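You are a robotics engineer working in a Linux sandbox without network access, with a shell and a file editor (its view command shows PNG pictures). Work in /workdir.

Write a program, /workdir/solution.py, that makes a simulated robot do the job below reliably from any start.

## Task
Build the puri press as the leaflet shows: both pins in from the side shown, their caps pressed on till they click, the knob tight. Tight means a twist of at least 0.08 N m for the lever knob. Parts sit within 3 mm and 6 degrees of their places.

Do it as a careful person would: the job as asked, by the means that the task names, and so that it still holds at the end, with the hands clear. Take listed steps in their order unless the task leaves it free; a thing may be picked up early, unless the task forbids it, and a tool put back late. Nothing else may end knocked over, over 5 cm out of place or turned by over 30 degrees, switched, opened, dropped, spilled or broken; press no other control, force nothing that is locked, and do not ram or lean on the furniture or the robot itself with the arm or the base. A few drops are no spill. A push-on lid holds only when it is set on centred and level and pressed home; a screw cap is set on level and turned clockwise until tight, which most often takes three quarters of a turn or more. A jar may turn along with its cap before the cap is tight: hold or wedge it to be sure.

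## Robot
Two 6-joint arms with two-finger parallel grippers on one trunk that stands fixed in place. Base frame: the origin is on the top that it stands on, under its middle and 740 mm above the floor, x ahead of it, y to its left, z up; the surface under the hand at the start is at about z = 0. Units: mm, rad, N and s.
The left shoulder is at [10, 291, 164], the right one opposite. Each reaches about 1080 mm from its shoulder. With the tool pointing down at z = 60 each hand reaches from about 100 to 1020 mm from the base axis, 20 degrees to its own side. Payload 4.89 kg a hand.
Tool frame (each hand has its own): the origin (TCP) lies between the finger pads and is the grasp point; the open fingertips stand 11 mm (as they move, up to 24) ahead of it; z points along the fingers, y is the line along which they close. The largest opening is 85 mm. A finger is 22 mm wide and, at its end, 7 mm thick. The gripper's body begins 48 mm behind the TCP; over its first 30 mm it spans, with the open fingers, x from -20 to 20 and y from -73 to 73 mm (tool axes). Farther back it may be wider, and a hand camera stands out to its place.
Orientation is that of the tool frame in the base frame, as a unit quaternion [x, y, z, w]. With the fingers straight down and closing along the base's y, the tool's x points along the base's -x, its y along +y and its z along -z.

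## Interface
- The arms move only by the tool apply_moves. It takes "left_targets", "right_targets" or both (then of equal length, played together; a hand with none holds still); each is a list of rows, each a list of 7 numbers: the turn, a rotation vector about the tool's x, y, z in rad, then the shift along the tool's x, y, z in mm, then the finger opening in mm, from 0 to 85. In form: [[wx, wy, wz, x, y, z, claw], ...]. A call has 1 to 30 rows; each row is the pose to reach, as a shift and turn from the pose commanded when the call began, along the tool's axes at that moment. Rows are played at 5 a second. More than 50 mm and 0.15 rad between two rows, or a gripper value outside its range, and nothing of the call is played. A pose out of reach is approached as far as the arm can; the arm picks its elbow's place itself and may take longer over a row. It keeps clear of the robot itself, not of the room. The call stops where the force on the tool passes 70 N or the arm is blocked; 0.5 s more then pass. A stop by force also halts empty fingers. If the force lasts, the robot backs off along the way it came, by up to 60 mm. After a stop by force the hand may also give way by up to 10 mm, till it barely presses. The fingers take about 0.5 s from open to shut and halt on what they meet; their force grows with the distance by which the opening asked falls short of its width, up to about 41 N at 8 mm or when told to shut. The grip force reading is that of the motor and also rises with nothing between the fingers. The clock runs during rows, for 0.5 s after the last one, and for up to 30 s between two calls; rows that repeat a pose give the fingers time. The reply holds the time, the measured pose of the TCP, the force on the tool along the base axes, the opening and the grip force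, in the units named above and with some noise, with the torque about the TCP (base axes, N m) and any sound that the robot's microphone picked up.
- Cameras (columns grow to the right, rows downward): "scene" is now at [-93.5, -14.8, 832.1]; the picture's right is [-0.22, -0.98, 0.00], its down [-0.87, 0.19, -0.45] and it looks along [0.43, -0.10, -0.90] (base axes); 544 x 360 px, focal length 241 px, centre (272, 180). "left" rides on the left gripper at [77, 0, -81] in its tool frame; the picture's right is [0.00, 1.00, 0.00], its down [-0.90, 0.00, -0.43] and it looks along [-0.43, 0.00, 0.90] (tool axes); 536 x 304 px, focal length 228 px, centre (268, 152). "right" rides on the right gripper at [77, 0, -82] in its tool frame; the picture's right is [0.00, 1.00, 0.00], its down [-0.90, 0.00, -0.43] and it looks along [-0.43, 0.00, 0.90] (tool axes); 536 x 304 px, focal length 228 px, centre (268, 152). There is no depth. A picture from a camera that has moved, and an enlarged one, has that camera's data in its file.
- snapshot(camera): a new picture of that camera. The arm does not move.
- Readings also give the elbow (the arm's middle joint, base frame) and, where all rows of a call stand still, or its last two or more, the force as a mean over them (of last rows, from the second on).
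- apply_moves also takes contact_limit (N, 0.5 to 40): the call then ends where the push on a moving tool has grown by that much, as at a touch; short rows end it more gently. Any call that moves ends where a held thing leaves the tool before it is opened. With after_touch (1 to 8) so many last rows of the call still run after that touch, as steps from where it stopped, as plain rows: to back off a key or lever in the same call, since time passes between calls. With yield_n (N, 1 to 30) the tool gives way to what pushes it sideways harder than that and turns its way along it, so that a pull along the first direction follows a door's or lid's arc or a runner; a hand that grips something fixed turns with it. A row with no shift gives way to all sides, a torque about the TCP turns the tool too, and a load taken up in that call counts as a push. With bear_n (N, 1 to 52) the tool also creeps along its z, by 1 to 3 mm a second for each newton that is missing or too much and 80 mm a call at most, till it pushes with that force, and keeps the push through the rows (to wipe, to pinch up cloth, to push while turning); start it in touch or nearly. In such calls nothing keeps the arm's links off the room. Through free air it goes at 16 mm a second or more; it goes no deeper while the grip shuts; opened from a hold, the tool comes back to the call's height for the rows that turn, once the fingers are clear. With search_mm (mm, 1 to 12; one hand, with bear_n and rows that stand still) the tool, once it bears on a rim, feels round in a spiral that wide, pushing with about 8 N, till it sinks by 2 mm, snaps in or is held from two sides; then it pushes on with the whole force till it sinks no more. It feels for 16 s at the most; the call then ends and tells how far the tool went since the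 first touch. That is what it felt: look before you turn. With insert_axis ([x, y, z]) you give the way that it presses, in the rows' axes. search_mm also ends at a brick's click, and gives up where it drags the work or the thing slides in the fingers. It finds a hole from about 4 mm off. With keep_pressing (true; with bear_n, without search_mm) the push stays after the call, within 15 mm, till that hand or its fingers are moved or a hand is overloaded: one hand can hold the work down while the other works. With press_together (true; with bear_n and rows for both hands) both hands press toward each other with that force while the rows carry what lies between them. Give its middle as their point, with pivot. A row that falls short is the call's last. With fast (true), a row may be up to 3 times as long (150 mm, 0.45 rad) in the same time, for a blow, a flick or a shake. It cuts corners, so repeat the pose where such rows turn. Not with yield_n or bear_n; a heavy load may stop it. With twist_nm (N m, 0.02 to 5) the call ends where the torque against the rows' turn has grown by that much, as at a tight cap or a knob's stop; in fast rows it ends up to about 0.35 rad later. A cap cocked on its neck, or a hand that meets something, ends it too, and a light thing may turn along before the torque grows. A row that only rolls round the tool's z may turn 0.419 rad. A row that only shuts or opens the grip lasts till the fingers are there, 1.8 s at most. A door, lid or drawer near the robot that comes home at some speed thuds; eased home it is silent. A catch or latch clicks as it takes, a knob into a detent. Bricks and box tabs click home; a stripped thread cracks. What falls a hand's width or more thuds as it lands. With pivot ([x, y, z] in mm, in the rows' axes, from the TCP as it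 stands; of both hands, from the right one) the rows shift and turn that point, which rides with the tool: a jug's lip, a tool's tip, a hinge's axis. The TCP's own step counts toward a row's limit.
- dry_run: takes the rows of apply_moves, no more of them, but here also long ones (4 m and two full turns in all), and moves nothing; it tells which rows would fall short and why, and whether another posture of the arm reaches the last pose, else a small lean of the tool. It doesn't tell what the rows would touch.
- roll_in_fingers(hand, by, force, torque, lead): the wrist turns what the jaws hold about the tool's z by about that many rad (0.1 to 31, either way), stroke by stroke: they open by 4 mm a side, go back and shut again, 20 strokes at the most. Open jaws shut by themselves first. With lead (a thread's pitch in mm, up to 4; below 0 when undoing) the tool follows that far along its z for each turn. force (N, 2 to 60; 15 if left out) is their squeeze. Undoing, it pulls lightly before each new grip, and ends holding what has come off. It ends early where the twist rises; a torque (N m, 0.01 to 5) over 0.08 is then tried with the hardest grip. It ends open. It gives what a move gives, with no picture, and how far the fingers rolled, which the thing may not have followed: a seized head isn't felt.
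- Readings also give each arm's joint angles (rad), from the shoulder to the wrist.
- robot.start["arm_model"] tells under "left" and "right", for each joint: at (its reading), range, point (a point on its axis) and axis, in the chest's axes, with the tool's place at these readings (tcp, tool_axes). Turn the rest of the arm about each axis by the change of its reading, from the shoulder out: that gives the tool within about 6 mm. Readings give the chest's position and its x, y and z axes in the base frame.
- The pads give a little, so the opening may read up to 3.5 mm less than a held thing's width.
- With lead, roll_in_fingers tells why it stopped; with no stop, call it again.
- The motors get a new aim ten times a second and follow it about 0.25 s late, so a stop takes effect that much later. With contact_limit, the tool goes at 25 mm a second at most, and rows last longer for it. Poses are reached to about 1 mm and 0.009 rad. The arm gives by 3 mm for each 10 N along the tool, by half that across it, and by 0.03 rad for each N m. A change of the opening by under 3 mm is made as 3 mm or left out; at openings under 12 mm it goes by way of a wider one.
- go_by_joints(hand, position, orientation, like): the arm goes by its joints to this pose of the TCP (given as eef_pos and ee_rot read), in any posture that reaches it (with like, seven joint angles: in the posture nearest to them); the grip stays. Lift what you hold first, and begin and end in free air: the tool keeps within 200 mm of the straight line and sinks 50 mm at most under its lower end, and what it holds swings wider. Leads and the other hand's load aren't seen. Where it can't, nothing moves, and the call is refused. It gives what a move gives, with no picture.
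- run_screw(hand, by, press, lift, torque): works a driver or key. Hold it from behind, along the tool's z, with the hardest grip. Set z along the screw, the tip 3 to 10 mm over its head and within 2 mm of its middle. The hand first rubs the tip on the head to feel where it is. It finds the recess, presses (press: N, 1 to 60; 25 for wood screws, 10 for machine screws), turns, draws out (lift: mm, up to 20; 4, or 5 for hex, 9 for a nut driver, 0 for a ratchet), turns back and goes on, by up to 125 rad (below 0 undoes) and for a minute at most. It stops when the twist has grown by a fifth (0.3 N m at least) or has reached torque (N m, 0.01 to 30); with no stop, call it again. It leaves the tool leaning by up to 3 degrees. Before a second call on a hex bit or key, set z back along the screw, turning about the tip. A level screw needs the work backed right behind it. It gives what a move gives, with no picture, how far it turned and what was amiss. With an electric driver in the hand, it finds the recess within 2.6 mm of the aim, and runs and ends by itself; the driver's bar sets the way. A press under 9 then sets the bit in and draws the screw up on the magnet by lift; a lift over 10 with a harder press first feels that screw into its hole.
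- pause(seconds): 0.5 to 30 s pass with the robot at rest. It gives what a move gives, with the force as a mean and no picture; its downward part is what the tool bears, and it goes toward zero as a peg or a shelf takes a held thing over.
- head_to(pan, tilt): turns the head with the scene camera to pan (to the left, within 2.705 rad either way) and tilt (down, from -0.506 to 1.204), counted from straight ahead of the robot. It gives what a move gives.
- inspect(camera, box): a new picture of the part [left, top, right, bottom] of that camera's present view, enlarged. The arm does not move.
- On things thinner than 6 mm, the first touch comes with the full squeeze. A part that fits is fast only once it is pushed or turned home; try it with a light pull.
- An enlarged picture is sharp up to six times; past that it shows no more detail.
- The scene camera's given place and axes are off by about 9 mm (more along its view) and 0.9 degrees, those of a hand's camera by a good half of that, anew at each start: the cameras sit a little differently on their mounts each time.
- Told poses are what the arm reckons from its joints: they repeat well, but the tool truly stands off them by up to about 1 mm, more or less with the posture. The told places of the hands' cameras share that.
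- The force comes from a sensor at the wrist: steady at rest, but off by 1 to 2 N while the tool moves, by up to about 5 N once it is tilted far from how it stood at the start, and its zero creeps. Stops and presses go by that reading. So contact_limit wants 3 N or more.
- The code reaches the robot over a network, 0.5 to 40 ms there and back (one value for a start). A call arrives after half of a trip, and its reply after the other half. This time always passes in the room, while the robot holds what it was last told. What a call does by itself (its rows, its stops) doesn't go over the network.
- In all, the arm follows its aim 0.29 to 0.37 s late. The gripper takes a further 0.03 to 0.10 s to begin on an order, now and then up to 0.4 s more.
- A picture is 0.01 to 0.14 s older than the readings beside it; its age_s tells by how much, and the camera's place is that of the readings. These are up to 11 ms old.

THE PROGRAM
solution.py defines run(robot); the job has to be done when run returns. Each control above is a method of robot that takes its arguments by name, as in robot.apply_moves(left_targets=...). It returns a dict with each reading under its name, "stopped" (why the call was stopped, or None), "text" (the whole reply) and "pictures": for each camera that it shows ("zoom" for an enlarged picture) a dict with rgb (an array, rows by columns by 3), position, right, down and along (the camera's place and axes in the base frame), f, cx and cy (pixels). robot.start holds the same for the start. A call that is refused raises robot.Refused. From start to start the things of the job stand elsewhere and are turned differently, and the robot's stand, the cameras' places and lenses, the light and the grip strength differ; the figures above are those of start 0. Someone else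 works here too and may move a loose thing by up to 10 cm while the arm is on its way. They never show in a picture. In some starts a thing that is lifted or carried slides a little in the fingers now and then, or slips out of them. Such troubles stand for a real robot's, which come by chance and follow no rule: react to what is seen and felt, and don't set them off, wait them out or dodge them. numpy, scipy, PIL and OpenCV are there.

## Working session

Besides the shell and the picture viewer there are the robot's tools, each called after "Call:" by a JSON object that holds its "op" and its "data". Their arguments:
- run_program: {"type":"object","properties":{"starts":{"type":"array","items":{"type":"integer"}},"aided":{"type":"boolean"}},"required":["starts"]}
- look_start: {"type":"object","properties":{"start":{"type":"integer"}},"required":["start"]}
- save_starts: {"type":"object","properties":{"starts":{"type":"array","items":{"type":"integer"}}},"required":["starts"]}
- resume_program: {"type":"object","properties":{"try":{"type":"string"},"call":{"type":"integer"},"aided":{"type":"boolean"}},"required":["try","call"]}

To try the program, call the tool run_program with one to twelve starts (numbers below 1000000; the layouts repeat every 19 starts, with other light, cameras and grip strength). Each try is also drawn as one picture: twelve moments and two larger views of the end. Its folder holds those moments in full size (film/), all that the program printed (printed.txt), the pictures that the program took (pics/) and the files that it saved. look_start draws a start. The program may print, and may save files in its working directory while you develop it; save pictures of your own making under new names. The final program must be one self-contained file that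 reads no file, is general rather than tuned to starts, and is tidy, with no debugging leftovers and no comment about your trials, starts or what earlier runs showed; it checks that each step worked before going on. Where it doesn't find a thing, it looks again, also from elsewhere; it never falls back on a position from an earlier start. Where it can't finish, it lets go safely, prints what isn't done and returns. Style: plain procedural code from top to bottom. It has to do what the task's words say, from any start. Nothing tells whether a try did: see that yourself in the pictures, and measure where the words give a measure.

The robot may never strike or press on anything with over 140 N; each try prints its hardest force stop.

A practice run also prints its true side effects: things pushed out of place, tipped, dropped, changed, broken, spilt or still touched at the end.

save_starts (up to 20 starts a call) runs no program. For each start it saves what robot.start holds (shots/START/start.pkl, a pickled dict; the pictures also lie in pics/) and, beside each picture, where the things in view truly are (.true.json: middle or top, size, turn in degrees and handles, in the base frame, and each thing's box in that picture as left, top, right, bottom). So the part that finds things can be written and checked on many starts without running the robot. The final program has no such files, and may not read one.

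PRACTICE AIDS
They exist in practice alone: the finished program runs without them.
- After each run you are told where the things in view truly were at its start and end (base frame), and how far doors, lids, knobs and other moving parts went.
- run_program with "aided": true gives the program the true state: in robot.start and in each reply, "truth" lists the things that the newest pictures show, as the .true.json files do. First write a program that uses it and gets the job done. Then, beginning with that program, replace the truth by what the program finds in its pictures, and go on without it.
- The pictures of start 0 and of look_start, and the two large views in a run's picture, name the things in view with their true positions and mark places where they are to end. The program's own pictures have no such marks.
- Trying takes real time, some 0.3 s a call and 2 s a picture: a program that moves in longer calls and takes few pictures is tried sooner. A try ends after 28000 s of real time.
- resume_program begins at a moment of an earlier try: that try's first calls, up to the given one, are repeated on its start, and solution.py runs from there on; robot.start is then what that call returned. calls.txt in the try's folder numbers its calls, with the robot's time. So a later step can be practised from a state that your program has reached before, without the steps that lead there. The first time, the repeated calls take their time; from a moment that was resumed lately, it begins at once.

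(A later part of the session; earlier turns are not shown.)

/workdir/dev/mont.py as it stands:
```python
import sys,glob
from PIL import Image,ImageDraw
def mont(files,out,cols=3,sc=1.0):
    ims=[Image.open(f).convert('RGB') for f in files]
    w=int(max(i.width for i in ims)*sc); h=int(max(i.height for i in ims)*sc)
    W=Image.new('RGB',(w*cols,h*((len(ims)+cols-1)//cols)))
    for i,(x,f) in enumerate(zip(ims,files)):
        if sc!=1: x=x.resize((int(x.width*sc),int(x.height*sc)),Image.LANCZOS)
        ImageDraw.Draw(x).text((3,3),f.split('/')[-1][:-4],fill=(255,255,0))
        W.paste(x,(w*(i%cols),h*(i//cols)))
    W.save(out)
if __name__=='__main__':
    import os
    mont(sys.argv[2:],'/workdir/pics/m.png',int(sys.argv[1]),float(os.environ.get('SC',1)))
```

Call:
{"op": "run_program", "data": {"starts": [0,21,43,65,87,109,131,153,175,197,219,1241], "aided": true}}

```text
start 0: the program ran to its end; ended at 70 s after 79 calls; force stops 0; side effects: none; picture: runs/005_start0/film.png
truly, at the start (base frame, mm): press plate middle [375.0, 150.0, 25.0], turned 82.0 degrees; press lever middle [343.0, -205.0, 33.0], turned -90.0 degrees; hinge pin middle [237.0, 193.0, 26.0], turned -85.0 degrees; hinge pin middle [237.0, 89.0, 26.0], turned -85.0 degrees; lever knob middle [361.0, -325.0, 28.0], turned 124.0 degrees; puri press leaflet middle [599.0, -74.0, 133.0], turned -90.0 degrees; press base middle [332.0, -50.0, 45.0], turned -90.0 degrees; small bamboo board middle [340.0, -50.0, 13.0], turned -90.0 degrees
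truly, at the end (base frame, mm): press plate middle [375.0, 150.0, 25.0], turned 82.0 degrees; press lever middle [343.0, -205.0, 33.0], turned -90.0 degrees; hinge pin middle [237.0, 193.0, 26.0], turned -85.0 degrees; hinge pin middle [237.0, 89.0, 26.0], turned -85.0 degrees; lever knob middle [361.0, -325.0, 28.0], turned 124.0 degrees; pin cap middle [249.0, -283.0, 28.0], turned 0.0 degrees; pin cap middle [309.0, -283.0, 28.0], turned 0.0 degrees; press base middle [332.0, -50.0, 45.0], turned -90.0 degrees; small bamboo board middle [340.0, -50.0, 13.0], turned -90.0 degrees; puri press leaflet middle [599.0, -74.0, 133.0], turned -90.0 degrees; egg pakoda middle [368.0, 421.0, 25.0], turned 160.0 degrees; egg pakoda middle [444.0, 421.0, 25.0], turned -60.0 degrees
move left [554.9  82.7 380. ] err [ 0.2 -0.2  0.1] [0. 0. 0.] None [] [0.37 0.22 0.   1.24 1.46 1.57 0.37]
move left [380 380 330] err [-0.3 -0.5 -0.1] [-0.002 -0.002  0.   ] None [] [-0.3  -0.48  0.    1.97  1.49  1.57 -0.3 ]
move right [ 548.9 -367.2  380. ] err [-0.3  0.1 -0.2] [-0.004 -0.002  0.002] None [] [-0.17 -0.04  0.    1.53  1.49  1.57 -0.17]
move right [ 380 -380  330] err [-0.2  1.   0.4] [0.002 0.004 0.002] None [] [-0.3  -0.48  0.    1.97  1.48  1.57 -0.3 ]
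move left [350   0 130] err [-0.6  0.4 -0.6] [0. 0. 0.] None [] [0.7  0.15 0.   2.   2.14 1.57 0.7 ]
0
[[-0.2, -0.3, -0.2, -0.3, 1.0, 0.9, 0.9, 0.9, 1.0, 0.9, 2.0, 1.9, 1.9, 1.9, 1.9, 0.9, 0.9, 0.9, 0.9, 0.9, -0.1, -0.1, -0.1, -0.1], [0.1, 0.1, 0.1, 0.1, 0.4, 0.4, 0.4, 0.4, 0.4, 0.4, 0.3, 0.3, 0.3, 0.3, 0.3, 0.1, 0.1, 0.1, 0.1, 0.1, 0.0, 0.0, 0.0, 0.0], [-0.2, -0.1, -0.1, -0.1, -0.3, -0.3, -0.3, -0.3, -0.3, -0.3, 0.1, 0.1, 0.1, 0.1, 0.1, 0.1, 0.1, 0.1, 0.1, 0.1, -0.0, -0.0, -0.0, -0.0]]
1
[[-0.0, -0.0, -0.1, -0.1, -0.1, -0.1, -0.1, -0.4, -0.4, -0.4, -0.4, -0.4, -0.3, -0.4, -0.4, -0.4, -0.4, -0.0, -0.0, -0.0, -0.0, -0.0, -0.0, 0.2], [0.0, 0.0, 1.1, 1.0, 1.0, 1.0, 1.0, 1.9, 1.9, 1.9, 1.9, 1.9, 1.9, 1.9, 1.9, 1.9, 1.9, 1.0, 1.0, 1.0, 1.0, 1.0, 1.0, -0.1], [-0.0, -0.0, -0.0, -0.0, -0.0, -0.0, -0.0, -0.0, -0.0, -0.0, -0.0, -0.0, -0.0, -0.0, -0.0, -0.0, -0.0, 0.2, 0.2, 0.2, 0.2, 0.2, 0.2, 0.1]]
2
[[-0.0, -0.0, -0.0, -0.0, -0.0, -0.2, -0.2, -0.2, -0.2, -0.2, -1.0, -0.9, -0.9, -0.9, -1.1, -1.1, -1.1, -1.1, -1.1, -0.7, -0.7, -0.7, -0.7, -0.7], [0.1, 0.0, 0.0, 0.0, 0.0, 0.0, 0.0, 0.0, 0.0, 0.0, -0.2, -0.2, -0.2, -0.2, -0.1, -0.1, -0.1, -0.1, -0.1, 0.0, 0.0, 0.0, 0.0, 0.0], [-0.0, -0.0, -0.0, -0.0, -0.0, 1.1, 1.0, 1.0, 1.0, 1.0, 2.0, 2.0, 2.0, 2.0, 1.1, 1.2, 1.2, 1.2, 1.2, 0.1, 0.1, 0.1, 0.1, 0.1]]

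start 21: the program ran to its end; ended at 7 s after 6 calls; force stops 0; side effects: none; picture: runs/005_start21/film.png
truly, at the start (base frame, mm): press plate middle [269.0, 245.0, 25.0], turned -90.0 degrees; press lever middle [200.0, -143.0, 25.0], turned -87.0 degrees; hinge pin middle [137.0, 189.0, 26.0], turned -85.0 degrees; lever knob middle [347.0, -211.0, 28.0], turned -108.0 degrees; red chutney pot middle [428.0, 521.0, 26.0], turned -90.0 degrees; puri press leaflet middle [510.0, 134.0, 133.0], turned -90.0 degrees; green chutney pot middle [428.0, 599.0, 26.0], turned -90.0 degrees; egg pakoda middle [344.0, 521.0, 25.0], turned -60.0 degrees; platter middle [350.0, 560.0, 6.0], turned -90.0 degrees
truly, at the end (base frame, mm): press plate middle [269.0, 245.0, 25.0], turned -90.0 degrees; press lever middle [200.0, -143.0, 25.0], turned -87.0 degrees; hinge pin middle [137.0, 189.0, 26.0], turned -85.0 degrees; lever knob middle [347.0, -211.0, 28.0], turned -108.0 degrees; red chutney pot middle [428.0, 521.0, 26.0], turned -90.0 degrees; egg pakoda middle [344.0, 521.0, 25.0], turned -60.0 degrees; egg pakoda middle [268.0, 521.0, 25.0], turned 160.0 degrees; puri press leaflet middle [510.0, 134.0, 133.0], turned -90.0 degrees; platter middle [350.0, 560.0, 6.0], turned -90.0 degrees; green chutney pot middle [428.0, 599.0, 26.0], turned -90.0 degrees; egg pakoda middle [344.0, 599.0, 25.0], turned -130.0 degrees; egg pakoda middle [268.0, 599.0, 25.0], turned 90.0 degrees
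move left [533.6 398.7 380. ] err [-0.4 -0.2 -0.3] [0. 0. 0.] None [] [-0.24 -0.09  0.    1.57  1.48  1.57 -0.24]
move left [380 380 330] err [ 0.4  0.1 -0.2] [0. 0. 0.] None [] [-0.3  -0.48  0.    1.97  1.49  1.57 -0.3 ]
move right [ 540.1 -152.3  380. ] err [-0.3  0.1  0.3] [0. 0. 0.] None [] [0.26 0.1  0.   1.38 1.48 1.57 0.26]
move right [ 380 -380  330] err [ 0.4  0.6 -0.5] [0. 0. 0.] None [] [-0.3  -0.48  0.    1.97  1.49  1.57 -0.3 ]

start 43: the program ran to its end; ended at 8 s after 6 calls; force stops 0; side effects: none; picture: runs/005_start43/film.png
truly, at the start (base frame, mm): press plate middle [365.0, 180.0, 25.0], turned 75.0 degrees; press lever middle [300.0, -193.0, 32.0], turned 103.0 degrees; hinge pin middle [237.0, 193.0, 26.0], turned -85.0 degrees; hinge pin middle [237.0, 89.0, 26.0], turned -85.0 degrees; lever knob middle [450.0, -224.0, 28.0], turned -61.0 degrees; puri press leaflet middle [600.0, -44.0, 133.0], turned -93.0 degrees; press base middle [332.0, -50.0, 45.0], turned -90.0 degrees; red chutney pot middle [528.0, 421.0, 26.0], turned -90.0 degrees; small bamboo board middle [340.0, -50.0, 13.0], turned -90.0 degrees; egg pakoda middle [444.0, 421.0, 25.0], turned -60.0 degrees
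truly, at the end (base frame, mm): press plate middle [365.0, 180.0, 25.0], turned 75.0 degrees; press lever middle [300.0, -193.0, 32.0], turned 103.0 degrees; hinge pin middle [237.0, 193.0, 26.0], turned -85.0 degrees; hinge pin middle [237.0, 89.0, 26.0], turned -85.0 degrees; lever knob middle [450.0, -224.0, 28.0], turned -61.0 degrees; pin cap middle [249.0, -283.0, 28.0], turned 0.0 degrees; pin cap middle [309.0, -283.0, 28.0], turned 0.0 degrees; egg pakoda middle [368.0, 421.0, 25.0], turned 160.0 degrees; egg pakoda middle [444.0, 421.0, 25.0], turned -60.0 degrees; egg pakoda middle [368.0, 499.0, 25.0], turned 90.0 degrees; egg pakoda middle [444.0, 499.0, 25.0], turned -130.0 degrees; red chutney pot middle [528.0, 421.0, 26.0], turned -90.0 degrees; platter middle [450.0, 460.0, 6.0], turned -90.0 degrees; green chutney pot middle [528.0, 499.0, 26.0], turned -90.0 degrees
move left [545.1 133.9 380. ] err [ 0.1 -0.3 -0.1] [ 0.    -0.002  0.002] None [] [0.29 0.13 0.   1.34 1.48 1.57 0.3 ]
move left [380 380 330] err [0.5 0.  0.5] [-0.002  0.004  0.   ] None [] [-0.3  -0.48  0.    1.97  1.48  1.57 -0.3 ]
move right [ 676.5 -325.8  380. ] err [-0.4  0.  -0.2] [ 0.    -0.002  0.   ] None [] [-0.06  0.28  0.    1.16  1.44  1.57 -0.06]
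move right [ 380 -380  330] err [-0.5  0.3  0.5] [ 0.    -0.002  0.   ] None [] [-0.3  -0.48  0.    1.97  1.49  1.57 -0.3 ]

start 65: the program ran to its end; ended at 6 s after 6 calls; force stops 0; side effects: none; picture: runs/005_start65/film.png
truly, at the start (base frame, mm): press plate middle [374.0, 200.0, 25.0], turned 17.0 degrees; press lever middle [362.0, -161.0, 33.0], turned -105.0 degrees; hinge pin middle [237.0, 243.0, 26.0], turned -85.0 degrees; hinge pin middle [237.0, 139.0, 26.0], turned -85.0 degrees; lever knob middle [537.0, -268.0, 16.0], turned 108.0 degrees; puri press leaflet middle [608.0, -5.0, 133.0], turned -91.0 degrees; red chutney pot middle [528.0, 471.0, 26.0], turned -90.0 degrees; egg pakoda middle [444.0, 471.0, 25.0], turned -60.0 degrees; egg pakoda middle [368.0, 471.0, 25.0], turned 160.0 degrees; platter middle [450.0, 510.0, 6.0], turned -90.0 degrees
truly, at the end (base frame, mm): press plate middle [374.0, 200.0, 25.0], turned 17.0 degrees; press lever middle [362.0, -161.0, 33.0], turned -105.0 degrees; hinge pin middle [237.0, 243.0, 26.0], turned -85.0 degrees; hinge pin middle [237.0, 139.0, 26.0], turned -85.0 degrees; lever knob middle [537.0, -268.0, 16.0], turned 108.0 degrees; pin cap middle [249.0, -233.0, 28.0], turned 0.0 degrees; pin cap middle [309.0, -233.0, 28.0], turned 0.0 degrees; egg pakoda middle [368.0, 471.0, 25.0], turned 160.0 degrees; egg pakoda middle [444.0, 471.0, 25.0], turned -60.0 degrees; red chutney pot middle [528.0, 471.0, 26.0], turned -90.0 degrees; egg pakoda middle [368.0, 549.0, 25.0], turned 90.0 degrees; platter middle [450.0, 510.0, 6.0], turned -90.0 degrees; egg pakoda middle [444.0, 549.0, 25.0], turned -130.0 degrees; green chutney pot middle [528.0, 549.0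, 26.0], turned -90.0 degrees
move left [500.5 252.9 380. ] err [ 0.  -0.6 -0.1] [0. 0. 0.] None [] [ 0.08 -0.09  0.    1.57  1.48  1.57  0.08]
move left [380 380 330] err [-0.1  0.3  0.1] [-0.002  0.     0.   ] None [] [-0.3  -0.48  0.    1.97  1.49  1.57 -0.3 ]
move right [ 610.7 -301.5  380. ] err [-0.2  0.   0.6] [0. 0. 0.] None [] [-0.03  0.13  0.    1.34  1.48  1.57 -0.03]
move right [ 380 -380  330] err [ 0.2  0.5 -0.6] [0. 0. 0.] None [] [-0.3  -0.48  0.    1.97  1.49  1.57 -0.3 ]

start 87: the program ran to its end; ended at 7 s after 6 calls; force stops 0; side effects: none; picture: runs/005_start87/film.png
truly, at the start (base frame, mm): press plate middle [269.0, 245.0, 25.0], turned -90.0 degrees; press lever middle [243.0, -105.0, 33.0], turned -90.0 degrees; hinge pin middle [137.0, 189.0, 26.0], turned -85.0 degrees; lever knob middle [329.0, -161.0, 28.0], turned -16.0 degrees; pin cap middle [149.0, -183.0, 28.0], turned 0.0 degrees; pin cap middle [209.0, -183.0, 28.0], turned 0.0 degrees; puri press leaflet middle [493.0, 119.0, 133.0], turned -91.0 degrees; red chutney pot middle [428.0, 521.0, 26.0], turned -90.0 degrees; egg pakoda middle [344.0, 521.0, 25.0], turned -60.0 degrees; green chutney pot middle [428.0, 599.0, 26.0], turned -90.0 degrees; egg pakoda middle [268.0, 521.0, 25.0], turned 160.0 degrees; platter middle [350.0, 560.0, 6.0], turned -90.0 degrees; egg pakoda middle [344.0, 599.0, 25.0], turned -130.0 degrees; press base middle [232.0, 50.0, 45.0], turned -90.0 degrees; small bamboo board middle [240.0, 50.0, 13.0], turned -90.0 degrees; egg pakoda middle [268.0, 599.0, 25.0], turned 90.0 degrees
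truly, at the end (base frame, mm): press plate middle [269.0, 245.0, 25.0], turned -90.0 degrees; press lever middle [243.0, -105.0, 33.0], turned -90.0 degrees; hinge pin middle [137.0, 189.0, 26.0], turned -85.0 degrees; lever knob middle [329.0, -161.0, 28.0], turned -16.0 degrees; pin cap middle [149.0, -183.0, 28.0], turned 0.0 degrees; pin cap middle [209.0, -183.0, 28.0], turned 0.0 degrees; red chutney pot middle [428.0, 521.0, 26.0], turned -90.0 degrees; egg pakoda middle [344.0, 521.0, 25.0], turned -60.0 degrees; egg pakoda middle [268.0, 521.0, 25.0], turned 160.0 degrees; platter middle [350.0, 560.0, 6.0], turned -90.0 degrees; puri press leaflet middle [493.0, 119.0, 133.0], turned -91.0 degrees; green chutney pot middle [428.0, 599.0, 26.0], turned -90.0 degrees; egg pakoda middle [344.0, 599.0, 25.0], turned -130.0 degrees; egg pakoda middle [268.0, 599.0, 25.0], turned 90.0 degrees
move left [448.7 337.  380. ] err [-0.3 -0.1 -0.1] [0. 0. 0.] None [] [-0.13 -0.27  0.    1.72  1.45  1.57 -0.13]
move left [380 380 330] err [ 0.4 -0.1  0.4] [ 0.    -0.002  0.   ] None [] [-0.3  -0.48  0.    1.97  1.49  1.57 -0.3 ]
move right [ 540.1 -150.5  380. ] err [-0.2  0.   0.5] [0. 0. 0.] None [] [0.26 0.1  0.   1.38 1.48 1.57 0.26]
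move right [ 380 -380  330] err [ 0.3  0.4 -0.2] [0. 0. 0.] None [] [-0.3  -0.48  0.    1.97  1.49  1.57 -0.3 ]

start 109: the program ran to its end; ended at 7 s after 6 calls; force stops 0; side effects: none; picture: runs/005_start109/film.png
truly, at the start (base frame, mm): press plate middle [377.0, 269.0, 25.0], turned -84.0 degrees; press lever middle [343.0, -105.0, 33.0], turned -90.0 degrees; hinge pin middle [237.0, 293.0, 26.0], turned -85.0 degrees; hinge pin middle [237.0, 189.0, 26.0], turned -85.0 degrees; lever knob middle [354.0, -226.0, 28.0], turned 143.0 degrees; pin cap middle [249.0, -183.0, 28.0], turned 0.0 degrees; puri press leaflet middle [590.0, 101.0, 133.0], turned -89.0 degrees; red chutney pot middle [528.0, 521.0, 26.0], turned -90.0 degrees; egg pakoda middle [444.0, 521.0, 25.0], turned -60.0 degrees; green chutney pot middle [528.0, 599.0, 26.0], turned -90.0 degrees; egg pakoda middle [368.0, 521.0, 25.0], turned 160.0 degrees; platter middle [450.0, 560.0, 6.0], turned -90.0 degrees; egg pakoda middle [444.0, 599.0, 25.0], turned -130.0 degrees
truly, at the end (base frame, mm): press plate middle [377.0, 269.0, 25.0], turned -84.0 degrees; press lever middle [343.0, -105.0, 33.0], turned -90.0 degrees; hinge pin middle [237.0, 293.0, 26.0], turned -85.0 degrees; hinge pin middle [237.0, 189.0, 26.0], turned -85.0 degrees; lever knob middle [354.0, -226.0, 28.0], turned 143.0 degrees; pin cap middle [249.0, -183.0, 28.0], turned 0.0 degrees; pin cap middle [309.0, -183.0, 28.0], turned 0.0 degrees; egg pakoda middle [368.0, 521.0, 25.0], turned 160.0 degrees; egg pakoda middle [444.0, 521.0, 25.0], turned -60.0 degrees; red chutney pot middle [528.0, 521.0, 26.0], turned -90.0 degrees; platter middle [450.0, 560.0, 6.0],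 turned -90.0 degrees; egg pakoda middle [368.0, 599.0, 25.0], turned 90.0 degrees; egg pakoda middle [444.0, 599.0, 25.0], turned -130.0 degrees; green chutney pot middle [528.0, 599.0, 26.0], turned -90.0 degrees; puri press leaflet middle [590.0, 101.0, 133.0], turned -89.0 degrees
move left [571.5 295.1 380. ] err [-0.4 -0.4 -0.1] [-0.002 -0.002  0.   ] None [] [-0.02  0.04  0.    1.44  1.49  1.57 -0.02]
move left [380 380 330] err [-0.3  0.5  0.2] [0.004 0.002 0.   ] None [] [-0.3  -0.48  0.    1.97  1.49  1.57 -0.3 ]
move right [ 649.9 -172.6  380. ] err [-0.2  0.1  0.7] [ 0.002 -0.002  0.   ] None [] [0.18 0.33 0.   1.1  1.43 1.57 0.19]
move right [ 380 -380  330] err [-0.2 -0.6  0.4] [0.    0.002 0.   ] None [] [-0.3  -0.48  0.    1.97  1.49  1.57 -0.3 ]

start 131: the program ran to its end; ended at 7 s after 6 calls; force stops 0; side effects: none; picture: runs/005_start131/film.png
truly, at the start (base frame, mm): press plate middle [369.0, 195.0, 25.0], turned -90.0 degrees; press lever middle [343.0, -155.0, 33.0], turned -90.0 degrees; hinge pin middle [237.0, 243.0, 26.0], turned -85.0 degrees; hinge pin middle [237.0, 139.0, 26.0], turned -85.0 degrees; lever knob middle [341.0, -275.0, 28.0], turned -95.0 degrees; puri press leaflet middle [610.0, -2.0, 133.0], turned -92.0 degrees; press base middle [332.0, 0.0, 45.0], turned -90.0 degrees; red chutney pot middle [528.0, 471.0, 26.0], turned -90.0 degrees; small bamboo board middle [340.0, 0.0, 13.0], turned -90.0 degrees; egg pakoda middle [444.0, 471.0, 25.0], turned -60.0 degrees; egg pakoda middle [368.0, 471.0, 25.0], turned 160.0 degrees
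truly, at the end (base frame, mm): press plate middle [369.0, 195.0, 25.0], turned -90.0 degrees; press lever middle [343.0, -155.0, 33.0], turned -90.0 degrees; hinge pin middle [237.0, 243.0, 26.0], turned -85.0 degrees; hinge pin middle [237.0, 139.0, 26.0], turned -85.0 degrees; lever knob middle [341.0, -275.0, 28.0], turned -95.0 degrees; pin cap middle [249.0, -233.0, 28.0], turned 0.0 degrees; pin cap middle [309.0, -233.0, 28.0], turned 0.0 degrees; egg pakoda middle [368.0, 471.0, 25.0], turned 160.0 degrees; egg pakoda middle [444.0, 471.0, 25.0], turned -60.0 degrees; red chutney pot middle [528.0, 471.0, 26.0], turned -90.0 degrees; egg pakoda middle [368.0, 549.0, 25.0], turned 90.0 degrees; platter middle [450.0, 510.0, 6.0], turned -90.0 degrees; egg pakoda middle [444.0, 549.0, 25.0], turned -130.0 degrees; green chutney pot middle [528.0, 549.0, 26.0], turned -90.0 degrees
move left [527.4 190.7 380. ] err [-0.1 -0.6 -0.4] [-0.002 -0.002  0.   ] None [] [0.2  0.03 0.   1.46 1.49 1.57 0.2 ]
move left [380 380 330] err [0.6 0.7 0.9] [0.    0.002 0.   ] None [] [-0.3  -0.48  0.    1.97  1.49  1.57 -0.3 ]
move right [ 633.4 -305.8  380. ] err [-0.3 -0.2  0. ] [0. 0. 0.] None [] [-0.04  0.19  0.    1.28  1.47  1.57 -0.04]
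move right [ 380 -380  330] err [-0.1  0.7 -0.6] [ 0.    -0.002  0.   ] None [] [-0.3  -0.48  0.    1.98  1.49  1.57 -0.3 ]

start 153: the program ran to its end; ended at 6 s after 6 calls; force stops 0; side effects: none; picture: runs/005_start153/film.png
truly, at the start (base frame, mm): press plate middle [319.0, 195.0, 25.0], turned -90.0 degrees; press lever middle [293.0, -155.0, 33.0], turned -90.0 degrees; hinge pin middle [187.0, 243.0, 26.0], turned -85.0 degrees; hinge pin middle [187.0, 139.0, 26.0], turned -85.0 degrees; lever knob middle [409.0, -251.0, 28.0], turned 141.0 degrees; pin cap middle [199.0, -233.0, 28.0], turned 0.0 degrees; puri press leaflet middle [558.0, -2.0, 133.0], turned -89.0 degrees; red chutney pot middle [478.0, 471.0, 26.0], turned -90.0 degrees; egg pakoda middle [394.0, 471.0, 25.0], turned -60.0 degrees
truly, at the end (base frame, mm): press plate middle [319.0, 195.0, 25.0], turned -90.0 degrees; press lever middle [293.0, -155.0, 33.0], turned -90.0 degrees; hinge pin middle [187.0, 243.0, 26.0], turned -85.0 degrees; hinge pin middle [187.0, 139.0, 26.0], turned -85.0 degrees; lever knob middle [409.0, -251.0, 28.0], turned 141.0 degrees; pin cap middle [199.0, -233.0, 28.0], turned 0.0 degrees; pin cap middle [259.0, -233.0, 28.0], turned 0.0 degrees; egg pakoda middle [394.0, 471.0, 25.0], turned -60.0 degrees; egg pakoda middle [318.0, 471.0, 25.0], turned 160.0 degrees; red chutney pot middle [478.0, 471.0, 26.0], turned -90.0 degrees; platter middle [400.0, 510.0, 6.0], turned -90.0 degrees; egg pakoda middle [394.0, 549.0, 25.0], turned -130.0 degrees; egg pakoda middle [318.0, 549.0, 25.0], turned 90.0 degrees; green chutney pot middle [478.0, 549.0, 26.0], turned -90.0 degrees
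move left [518.1 216.2 380. ] err [-0.5 -0.3 -0.2] [0.002 0.002 0.   ] None [] [ 0.15 -0.02  0.    1.5   1.48  1.57  0.15]
move left [380 380 330] err [ 0.4 -0.2 -0.5] [-0.004 -0.002  0.   ] None [] [-0.3  -0.48  0.    1.97  1.49  1.57 -0.3 ]
move right [ 541.7 -297.6  380. ] err [0. 0. 0.] [0.    0.    0.002] None [] [-0.02 -0.03  0.    1.52  1.49  1.57 -0.02]
move right [ 380 -380  330] err [-0.2 -0.2 -0.2] [ 0.    -0.002  0.002] None [] [-0.3  -0.48  0.    1.98  1.49  1.57 -0.3 ]

start 175: the program ran to its end; ended at 7 s after 6 calls; force stops 0; side effects: none; picture: runs/005_start175/film.png
truly, at the start (base frame, mm): press plate middle [330.0, 231.0, 25.0], turned 16.0 degrees; press lever middle [293.0, -155.0, 33.0], turned -90.0 degrees; hinge pin middle [187.0, 243.0, 26.0], turned -85.0 degrees; hinge pin middle [187.0, 139.0, 26.0], turned -85.0 degrees; lever knob middle [386.0, -202.0, 28.0], turned 78.0 degrees; puri press leaflet middle [557.0, -13.0, 133.0], turned -87.0 degrees; red chutney pot middle [478.0, 471.0, 26.0], turned -90.0 degrees; egg pakoda middle [394.0, 471.0, 25.0], turned -60.0 degrees; press base middle [282.0, 0.0, 45.0], turned -90.0 degrees; small bamboo board middle [290.0, 0.0, 13.0], turned -90.0 degrees; egg pakoda middle [318.0, 471.0, 25.0], turned 160.0 degrees; platter middle [400.0, 510.0, 6.0], turned -90.0 degrees; green chutney pot middle [478.0, 549.0, 26.0], turned -90.0 degrees; egg pakoda middle [394.0, 549.0, 25.0], turned -130.0 degrees
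truly, at the end (base frame, mm): press plate middle [330.0, 231.0, 25.0], turned 16.0 degrees; press lever middle [293.0, -155.0, 33.0], turned -90.0 degrees; hinge pin middle [187.0, 243.0, 26.0], turned -85.0 degrees; hinge pin middle [187.0, 139.0, 26.0], turned -85.0 degrees; lever knob middle [386.0, -202.0, 28.0], turned 78.0 degrees; pin cap middle [259.0, -233.0, 28.0], turned 0.0 degrees; egg pakoda middle [394.0, 471.0, 25.0], turned -60.0 degrees; egg pakoda middle [318.0, 471.0, 25.0], turned 160.0 degrees; red chutney pot middle [478.0, 471.0, 26.0], turned -90.0 degrees; platter middle [400.0, 510.0, 6.0], turned -90.0 degrees; egg pakoda middle [394.0, 549.0, 25.0], turned -130.0 degrees; egg pakoda middle [318.0, 549.0, 25.0], turned 90.0 degrees; green chutney pot middle [478.0, 549.0, 26.0], turned -90.0 degrees
move left [520.1 211.2 380. ] err [-0.2 -0.4 -0.1] [0. 0. 0.] None [] [ 0.16 -0.01  0.    1.49  1.49  1.57  0.16]
move left [380 380 330] err [-0.2 -0.1  0.2] [0. 0. 0.] None [] [-0.3  -0.48  0.    1.97  1.49  1.57 -0.3 ]
move right [ 572.2 -191.4  380. ] err [ 0.1 -0.1  0.1] [-0.002  0.     0.   ] None [] [0.18 0.13 0.   1.35 1.48 1.57 0.18]
move right [ 380 -380  330] err [ 0.1  0.2 -0.4] [0. 0. 0.] None [] [-0.3  -0.48  0.    1.97  1.49  1.57 -0.3 ]

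start 197: the program ran to its end; ended at 7 s after 6 calls; force stops 0; side effects: none; picture: runs/005_start197/film.png
truly, at the start (base frame, mm): press plate middle [319.0, 195.0, 25.0], turned -90.0 degrees; press lever middle [280.0, -149.0, 33.0], turned -90.0 degrees; hinge pin middle [187.0, 243.0, 26.0], turned -85.0 degrees; hinge pin middle [187.0, 139.0, 26.0], turned -85.0 degrees; lever knob middle [303.0, -277.0, 28.0], turned 57.0 degrees; puri press leaflet middle [557.0, -46.0, 133.0], turned -90.0 degrees; press base middle [282.0, 0.0, 45.0], turned -90.0 degrees; small bamboo board middle [290.0, 0.0, 13.0], turned -90.0 degrees; red chutney pot middle [478.0, 471.0, 26.0], turned -90.0 degrees; egg pakoda middle [394.0, 471.0, 25.0], turned -60.0 degrees
truly, at the end (base frame, mm): press plate middle [319.0, 195.0, 25.0], turned -90.0 degrees; press lever middle [280.0, -149.0, 33.0], turned -90.0 degrees; hinge pin middle [187.0, 243.0, 26.0], turned -85.0 degrees; hinge pin middle [187.0, 139.0, 26.0], turned -85.0 degrees; lever knob middle [303.0, -277.0, 28.0], turned 57.0 degrees; pin cap middle [259.0, -233.0, 28.0], turned 0.0 degrees; egg pakoda middle [394.0, 471.0, 25.0], turned -60.0 degrees; egg pakoda middle [318.0, 471.0, 25.0], turned 160.0 degrees; red chutney pot middle [478.0, 471.0, 26.0], turned -90.0 degrees; platter middle [400.0, 510.0, 6.0], turned -90.0 degrees; egg pakoda middle [394.0, 549.0, 25.0], turned -130.0 degrees; egg pakoda middle [318.0, 549.0, 25.0], turned 90.0 degrees; green chutney pot middle [478.0, 549.0, 26.0], turned -90.0 degrees; puri press leaflet middle [557.0, -46.0, 133.0], turned -90.0 degrees
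move left [540.5 149.4 380. ] err [-0.3  0.1 -0.1] [-0.002 -0.002  0.   ] None [] [0.27 0.1  0.   1.38 1.48 1.57 0.27]
move left [380 380 330] err [-0.4 -0.8  1. ] [0.    0.004 0.   ] None [] [-0.3  -0.48  0.    1.97  1.48  1.57 -0.3 ]
move right [ 560.2 -244.6  380. ] err [ 0.  -0.5  0.1] [0. 0. 0.] None [] [0.08 0.05 0.   1.43 1.48 1.57 0.08]
move right [ 380 -380  330] err [-0.4  0.7 -0.2] [ 0.    -0.002  0.   ] None [] [-0.3  -0.48  0.    1.97  1.49  1.57 -0.3 ]

start 219: the program ran to its end; ended at 6 s after 6 calls; force stops 0; side effects: none; picture: runs/005_start219/film.png
truly, at the start (base frame, mm): press plate middle [269.0, 195.0, 25.0], turned -90.0 degrees; press lever middle [243.0, -155.0, 33.0], turned -90.0 degrees; hinge pin middle [137.0, 243.0, 26.0], turned -85.0 degrees; hinge pin middle [137.0, 139.0, 26.0], turned -85.0 degrees; lever knob middle [308.0, -266.0, 28.0], turned 91.0 degrees; pin cap middle [149.0, -233.0, 28.0], turned 0.0 degrees; puri press leaflet middle [496.0, 44.0, 133.0], turned -90.0 degrees; red chutney pot middle [428.0, 471.0, 26.0], turned -90.0 degrees
truly, at the end (base frame, mm): press plate middle [269.0, 195.0, 25.0], turned -90.0 degrees; press lever middle [243.0, -155.0, 33.0], turned -90.0 degrees; hinge pin middle [137.0, 243.0, 26.0], turned -85.0 degrees; hinge pin middle [137.0, 139.0, 26.0], turned -85.0 degrees; lever knob middle [308.0, -266.0, 28.0], turned 91.0 degrees; pin cap middle [149.0, -233.0, 28.0], turned 0.0 degrees; red chutney pot middle [428.0, 471.0, 26.0], turned -90.0 degrees; egg pakoda middle [344.0, 471.0, 25.0], turned -60.0 degrees; egg pakoda middle [268.0, 471.0, 25.0], turned 160.0 degrees; green chutney pot middle [428.0, 549.0, 26.0], turned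 -90.0 degrees; platter middle [350.0, 510.0, 6.0], turned -90.0 degrees; egg pakoda middle [344.0, 549.0, 25.0], turned -130.0 degrees; egg pakoda middle [268.0, 549.0, 25.0], turned 90.0 degrees; puri press leaflet middle [496.0, 44.0, 133.0], turned -90.0 degrees
move left [527.4 191.8 380. ] err [-0.5 -0.4 -0.4] [0. 0. 0.] None [] [0.19 0.03 0.   1.46 1.49 1.57 0.19]
move left [380 380 330] err [-0.1 -0.1  0.7] [-0.002  0.     0.   ] None [] [-0.3  -0.48  0.    1.97  1.49  1.57 -0.3 ]
move right [ 502.5 -249.8  380. ] err [ 0.  -0.1 -0.2] [0. 0. 0.] None [] [ 0.08 -0.08  0.    1.57  1.48  1.57  0.08]
move right [ 380 -380  330] err [-0.3  0.1  0.1] [ 0.002 -0.002  0.   ] None [] [-0.3  -0.48  0.    1.97  1.49  1.57 -0.3 ]

start 1241: the program ran to its end; ended at 8 s after 6 calls; force stops 0; side effects: none; picture: runs/005_start1241/film.png
truly, at the start (base frame, mm): press plate middle [250.0, 145.0, 25.0], turned -8.0 degrees; press lever middle [243.0, -205.0, 33.0], turned -90.0 degrees; hinge pin middle [137.0, 193.0, 26.0], turned -85.0 degrees; hinge pin middle [137.0, 89.0, 26.0], turned -85.0 degrees; lever knob middle [262.0, -330.0, 28.0], turned 12.0 degrees; puri press leaflet middle [513.0, -59.0, 133.0], turned -90.0 degrees
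truly, at the end (base frame, mm): press plate middle [250.0, 145.0, 25.0], turned -8.0 degrees; press lever middle [243.0, -205.0, 33.0], turned -90.0 degrees; hinge pin middle [137.0, 193.0, 26.0], turned -85.0 degrees; hinge pin middle [137.0, 89.0, 26.0], turned -85.0 degrees; lever knob middle [262.0, -330.0, 28.0], turned 12.0 degrees; red chutney pot middle [428.0, 421.0, 26.0], turned -90.0 degrees; egg pakoda middle [344.0, 421.0, 25.0], turned -60.0 degrees; green chutney pot middle [428.0, 499.0, 26.0], turned -90.0 degrees; egg pakoda middle [268.0, 421.0, 25.0], turned 160.0 degrees; egg pakoda middle [344.0, 499.0, 25.0], turned -130.0 degrees; platter middle [350.0, 460.0, 6.0], turned -90.0 degrees; egg pakoda middle [268.0, 499.0, 25.0], turned 90.0 degrees; puri press leaflet middle [513.0, -59.0, 133.0], turned -90.0 degrees
move left [559.5  45.6 380. ] err [-0.2 -0.1  0.1] [0. 0. 0.] None [] [0.43 0.29 0.   1.15 1.44 1.57 0.43]
move left [380 380 330] err [-0.4 -0.3  0.3] [0.    0.    0.002] None [] [-0.3  -0.48  0.    1.97  1.49  1.57 -0.3 ]
move right [ 356.7 -709.   380. ] err [-0.1  0.4 -0.3] [-0.002  0.     0.   ] None [] [-1.1  -0.23  0.    1.69  1.46  1.57 -1.1 ]
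move right [ 380 -380  330] err [-0.6  0.1  0.7] [-0.002  0.     0.   ] None [] [-0.3  -0.48  0.    1.97  1.49  1.57 -0.3 ]
```

```bash
cd /workdir; SC=0.7 python3 dev/mont.py 4 $(ls runs/005_*/pics/*zoom.png)
```

```text
(no output)
```

View /workdir/pics/m.png

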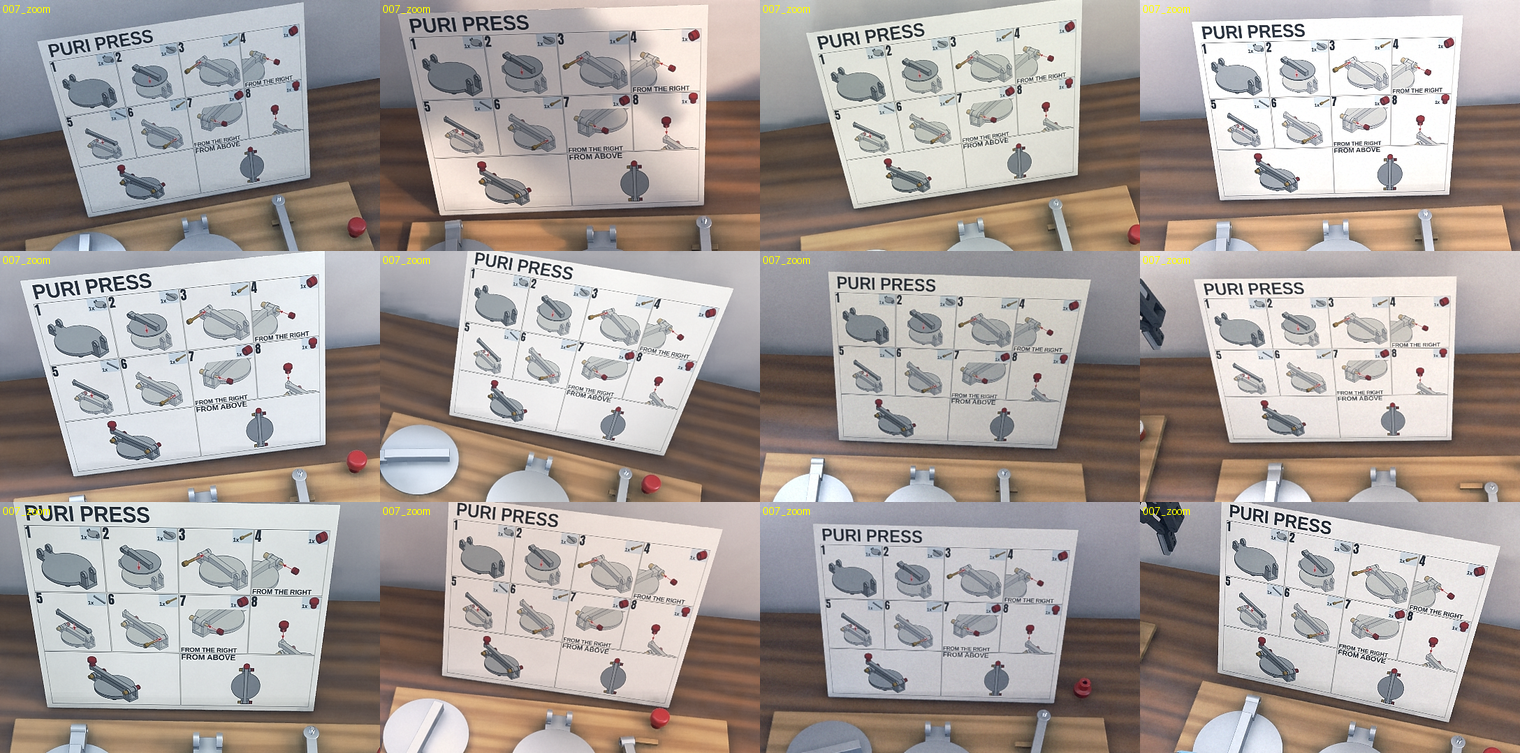

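```bash
cd /workdir; cat > dev/base1.py <<'E'
import numpy as np, cv2, pickle
from scipy.spatial.transform import Rotation as Rot
EX,EY,EZ=np.eye(3)
S={}
def turn(w): return Rot.from_rotvec(w).as_matrix()
def frame(p=(0,0,0),R=np.eye(3)):
    T=np.eye(4); T[:3,:3]=R; T[:3,3]=p; return T
inv=np.linalg.inv
DOWN=np.diag([-1.,1,-1])
def rz(a): return turn(EZ*a)
def ry(a): return turn(EY*a)
def rx(a): return turn(EX*a)
def log(*a):
    with open('log.txt','a') as f: print(*a,file=f)
def tool(h): return frame(S['r'][h+'_eef_pos'],Rot.from_quat(S['r'][h+'_ee_rot']).as_matrix())
def rep(h,tag=''):
    r=S['r']; extra={k:v for k,v in r.items() if not k.startswith(('left_','right_','chest','head','clock','text','pictures','truth','stopped','left joints','right joints'))}
    log(tag,h[0],r[h+'_eef_pos'],'F',r[h+'_contact_force'],'M',r[h+'_torque'],'op',r[h+'_opening'],r[h+'_grasp_force'],r['stopped'] or '',extra or '')
def go(h,p,R,op,step=30,astep=.12,tag=None,**kw):
    for it in range(5):
        T=tool(h); d=T[:3,:3].T@(np.array(p,float)-T[:3,3]); w=Rot.from_matrix(T[:3,:3].T@R).as_rotvec()
        n=int(max(1,np.ceil(np.linalg.norm(d)/step),np.ceil(np.linalg.norm(w)/astep)))
        rows=[[float(x) for x in list(w*i/n)+list(d*i/n)+[op]] for i in range(1,n+1)][:29]
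        S['r']=S['robot'].apply_moves(**{h+'_targets':rows+[rows[-1]]},**kw)
        if n<=29 or S['r']['stopped']: break
    if tag is not None or S['r']['stopped']: rep(h,tag)
def grip(h,op,tag='grip'):
    S['r']=S['robot'].apply_moves(**{h+'_targets':[[0,0,0,0,0,0,op]]*4}); rep(h,tag)
def proj(c,P):
    d=np.array(P)-c['position']; z=d@c['along']
    return np.stack([c['cx']+c['f']*(d@c['right'])/z,c['cy']+c['f']*(d@c['down'])/z],-1)
def zoom(h,P,k):
    c=S['robot'].snapshot(camera=h)['pictures'][h]
    u,v=proj(c,P); w,hh=c['cx']/k,c['cy']/k
    u=np.clip(u,w,2*c['cx']-w); v=np.clip(v,hh,2*c['cy']-hh)
    r=S['robot'].inspect(camera=h,box=[float(u-w),float(v-hh),float(u+w),float(v+hh)])
    log('  truth',[(t['name'][-5:],t['centre'],t['yaw'],t['tilt']) for t in r.get('truth',[]) if t['name'][:3] in('pre','hin','pin','lev')])
L=rz(-np.pi/2)@DOWN; RR=rz(np.pi/2)@DOWN
TIP=24.
def tcp(G,R,d): return np.array(G,float)-(TIP-d)*R[:,2]
E
cat dev/base1.py > solution.py; cat >> solution.py <<'E'
def run(robot):
    S['r']=robot.start; S['robot']=robot
    for h,s in (('left',1),('right',-1)):
        go(h,tool(h)[:3,3]*[1,1,0]+[0,0,380],DOWN,85); go(h,[380,s*300,300],DOWN,85)
    b=np.array([332,50,12.]); pl=np.array([355,245,12.])
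    h='left'
    go(h,tcp(pl+[15,0,120],DOWN,0),DOWN,40); go(h,tcp(pl+[15,0,9],DOWN,0),DOWN,40,step=15,contact_limit=6,tag='at plate'); grip(h,0)
    go(h,tcp(pl+[15,0,90],DOWN,0),DOWN,0,step=12,tag='lifted'); go(h,tcp(b+[15,0,90],DOWN,0),DOWN,0,step=20); go(h,tcp(b+[15,0,29+26],DOWN,0),DOWN,0,step=10,tag='over')
    R=rx(.3)@RR; go('right',[425,50-110,130],R,85,tag='obs'); zoom('right',b+[93,0,40],4); zoom('left',b+[93,0,40],3)
    go(h,tcp(b+[15,0,29-3],DOWN,0),DOWN,0,step=2,contact_limit=5,tag='down'); zoom('right',b+[93,0,40],4)
    grip(h,35); go(h,tcp(b+[15,0,120],DOWN,0),DOWN,35); zoom('left',b+[93,0,40],3)
    R=rx(-.2)@L; G=np.array([237,189+19+13,26.])
    go(h,tcp(G+[0,0,110],R,6),R,32); go(h,tcp(G+[0,0,30],R,6),R,32); zoom('left',G-[0,25,0],2); go(h,tcp(G,R,6),R,32,step=5,contact_limit=6,tag='at pin'); grip(h,0)
    go(h,tcp(G+[0,0,80],R,6),R,0,step=12,tag='lifted')
    H=b+[93,21.4+13,31]
    go(h,tcp(H+[0,62,60],R,6),R,0);go(h,tcp(H+[0,62,0],R,6),R,0,step=10,tag='pre'); zoom('left',H-[0,13,0],4); zoom('right',H-[0,5,0],4)
    for y in (50,44,36,20,10,2,-2):
        go(h,tcp(H+[0,y,0],R,6),R,0,step=2,contact_limit=5,tag=f'ins {y}')
    zoom('right',H-[0,40,0],4)
E
```

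```text
(no output)
```

Call:
{"op": "run_program", "data": {"starts": [12], "aided": true}}

```text
start 12: the program ran to its end; ended at 64 s after 44 calls; force stops 0; side effects: wj puri base is still touched; picture: runs/006_start12/film.png
truly, at the start (base frame, mm): press plate middle [369.0, 245.0, 25.0], turned -90.0 degrees; press lever middle [343.0, -105.0, 33.0], turned -90.0 degrees; hinge pin middle [237.0, 293.0, 26.0], turned -85.0 degrees; hinge pin middle [237.0, 189.0, 26.0], turned -85.0 degrees; lever knob middle [407.0, -232.0, 28.0], turned 98.0 degrees; red chutney pot middle [528.0, 521.0, 26.0], turned -90.0 degrees; puri press leaflet middle [606.0, 90.0, 133.0], turned -91.0 degrees; green chutney pot middle [528.0, 599.0, 26.0], turned -90.0 degrees; egg pakoda middle [444.0, 521.0, 25.0], turned -60.0 degrees; platter middle [450.0, 560.0, 6.0], turned -90.0 degrees; press base middle [332.0, 50.0, 45.0], turned -90.0 degrees; small bamboo board middle [340.0, 50.0, 13.0], turned -90.0 degrees
truly, at the end (base frame, mm): press plate middle [345.0, 50.0, 45.0], turned -90.0 degrees; press lever middle [343.0, -105.0, 33.0], turned -90.0 degrees; hinge pin middle [237.0, 293.0, 26.0], turned -31.0 degrees; hinge pin middle [237.0, 189.0, 26.0], turned -179.0 degrees; lever knob middle [407.0, -232.0, 28.0], turned 98.0 degrees; press base middle [332.0, 50.0, 45.0], turned -90.0 degrees; small bamboo board middle [340.0, 50.0, 13.0], turned -90.0 degrees; puri press leaflet middle [606.0, 90.0, 133.0], turned -91.0 degrees; egg pakoda middle [444.0, 521.0, 25.0], turned -60.0 degrees; egg pakoda middle [368.0, 521.0, 25.0], turned 160.0 degrees; red chutney pot middle [528.0, 521.0, 26.0], turned -90.0 degrees
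```

```bash
cd /workdir; ls runs/006_start12; cat runs/006_start12/log.txt | grep -v truth | cut -c1-300; python3 dev/mont.py 3 $(ls runs/006_start12/pics/*zoom.png)
```

```text
calls.txt
film
film.png
log.txt
pics
printed.txt
solution.py
at plate l [370.3, 244.8, 45.2] F [1.3, 0.4, -0.2] M [-0.03, 0.2, 0.03] op 39.6 0.0  
grip l [370.2, 244.8, 45.3] F [0.8, 0.4, 0.2] M [-0.19, 0.26, 0.02] op 17.9 26.5  
lifted l [369.1, 245.0, 126.3] F [0.7, 0.3, -6.0] M [-0.04, 0.08, 0.01] op 17.9 27.3  
over l [347.2, 50.1, 91.4] F [0.9, 0.6, -4.7] M [-0.08, 0.13, 0.01] op 17.9 26.8  
obs r [424.4, -60.8, 129.5] F [-1.0, -1.5, -0.6] M [0.23, -0.12, -0.04] op 85.2 0.1  
down l [346.5, 50.1, 65.2] F [1.4, -0.6, -2.5] M [0.03, 0.25, 0.03] op 17.9 26.9 stopped in row 16 (left hand): the force on the tool changed by as much as was asked; the commanded pose now lies on the row's line, as far along as the tool got 
grip l [346.5, 50.1, 65.2] F [1.1, 0.2, 0.3] M [-0.01, 0.17, 0.01] op 34.8 0.0  
at pin l [236.8, 224.5, 54.6] F [1.3, 0.1, -0.3] M [0.02, 0.19, -0.04] op 31.6 0.1  {'left hand out of reach, approached as far as the arm can': "row 6 (row 6: the arm would meet the robot's body; short by 7.0 mm and 0.0 rad)"}
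grip l [237.2, 224.5, 56.8] F [0.6, 1.6, 6.3] M [-0.02, 0.13, -0.05] op 0.0 17.4  
lifted l [237.2, 224.7, 82.4] F [0.7, 0.0, -0.2] M [0.01, 0.13, -0.07] op 0.0 21.7 stopped in row 3 (left hand): the held thing left the tool; the commanded pose is now the measured one 
pre l [424.8, 149.7, 60.4] F [0.7, -0.1, 0.6] M [0.05, 0.09, -0.03] op 0.0 21.6  
ins 50 l [424.7, 138.2, 60.1] F [1.3, 0.0, 0.1] M [-0.01, 0.22, -0.06] op 0.0 21.7  
ins 44 l [424.8, 132.3, 60.9] F [1.2, 0.7, 0.0] M [-0.08, 0.21, -0.05] op 0.0 21.2  
ins 36 l [425.8, 123.6, 61.1] F [1.4, 0.2, -0.3] M [0.0, 0.23, -0.04] op 0.0 21.4  
ins 20 l [424.8, 107.8, 60.5] F [0.9, 0.7, -0.3] M [-0.08, 0.16, -0.02] op 0.0 21.6  
ins 10 l [425.0, 98.2, 60.6] F [0.5, 0.0, -0.3] M [0.03, 0.12, -0.01] op 0.0 21.3  
ins 2 l [425.4, 89.8, 60.3] F [0.9, 0.3, -0.2] M [-0.03, 0.18, -0.04] op 0.0 22.2  
ins -2 l [424.7, 86.8, 61.3] F [1.2, 4.1, 0.1] M [0.0, 0.21, -0.05] op 0.0 16.9  
```

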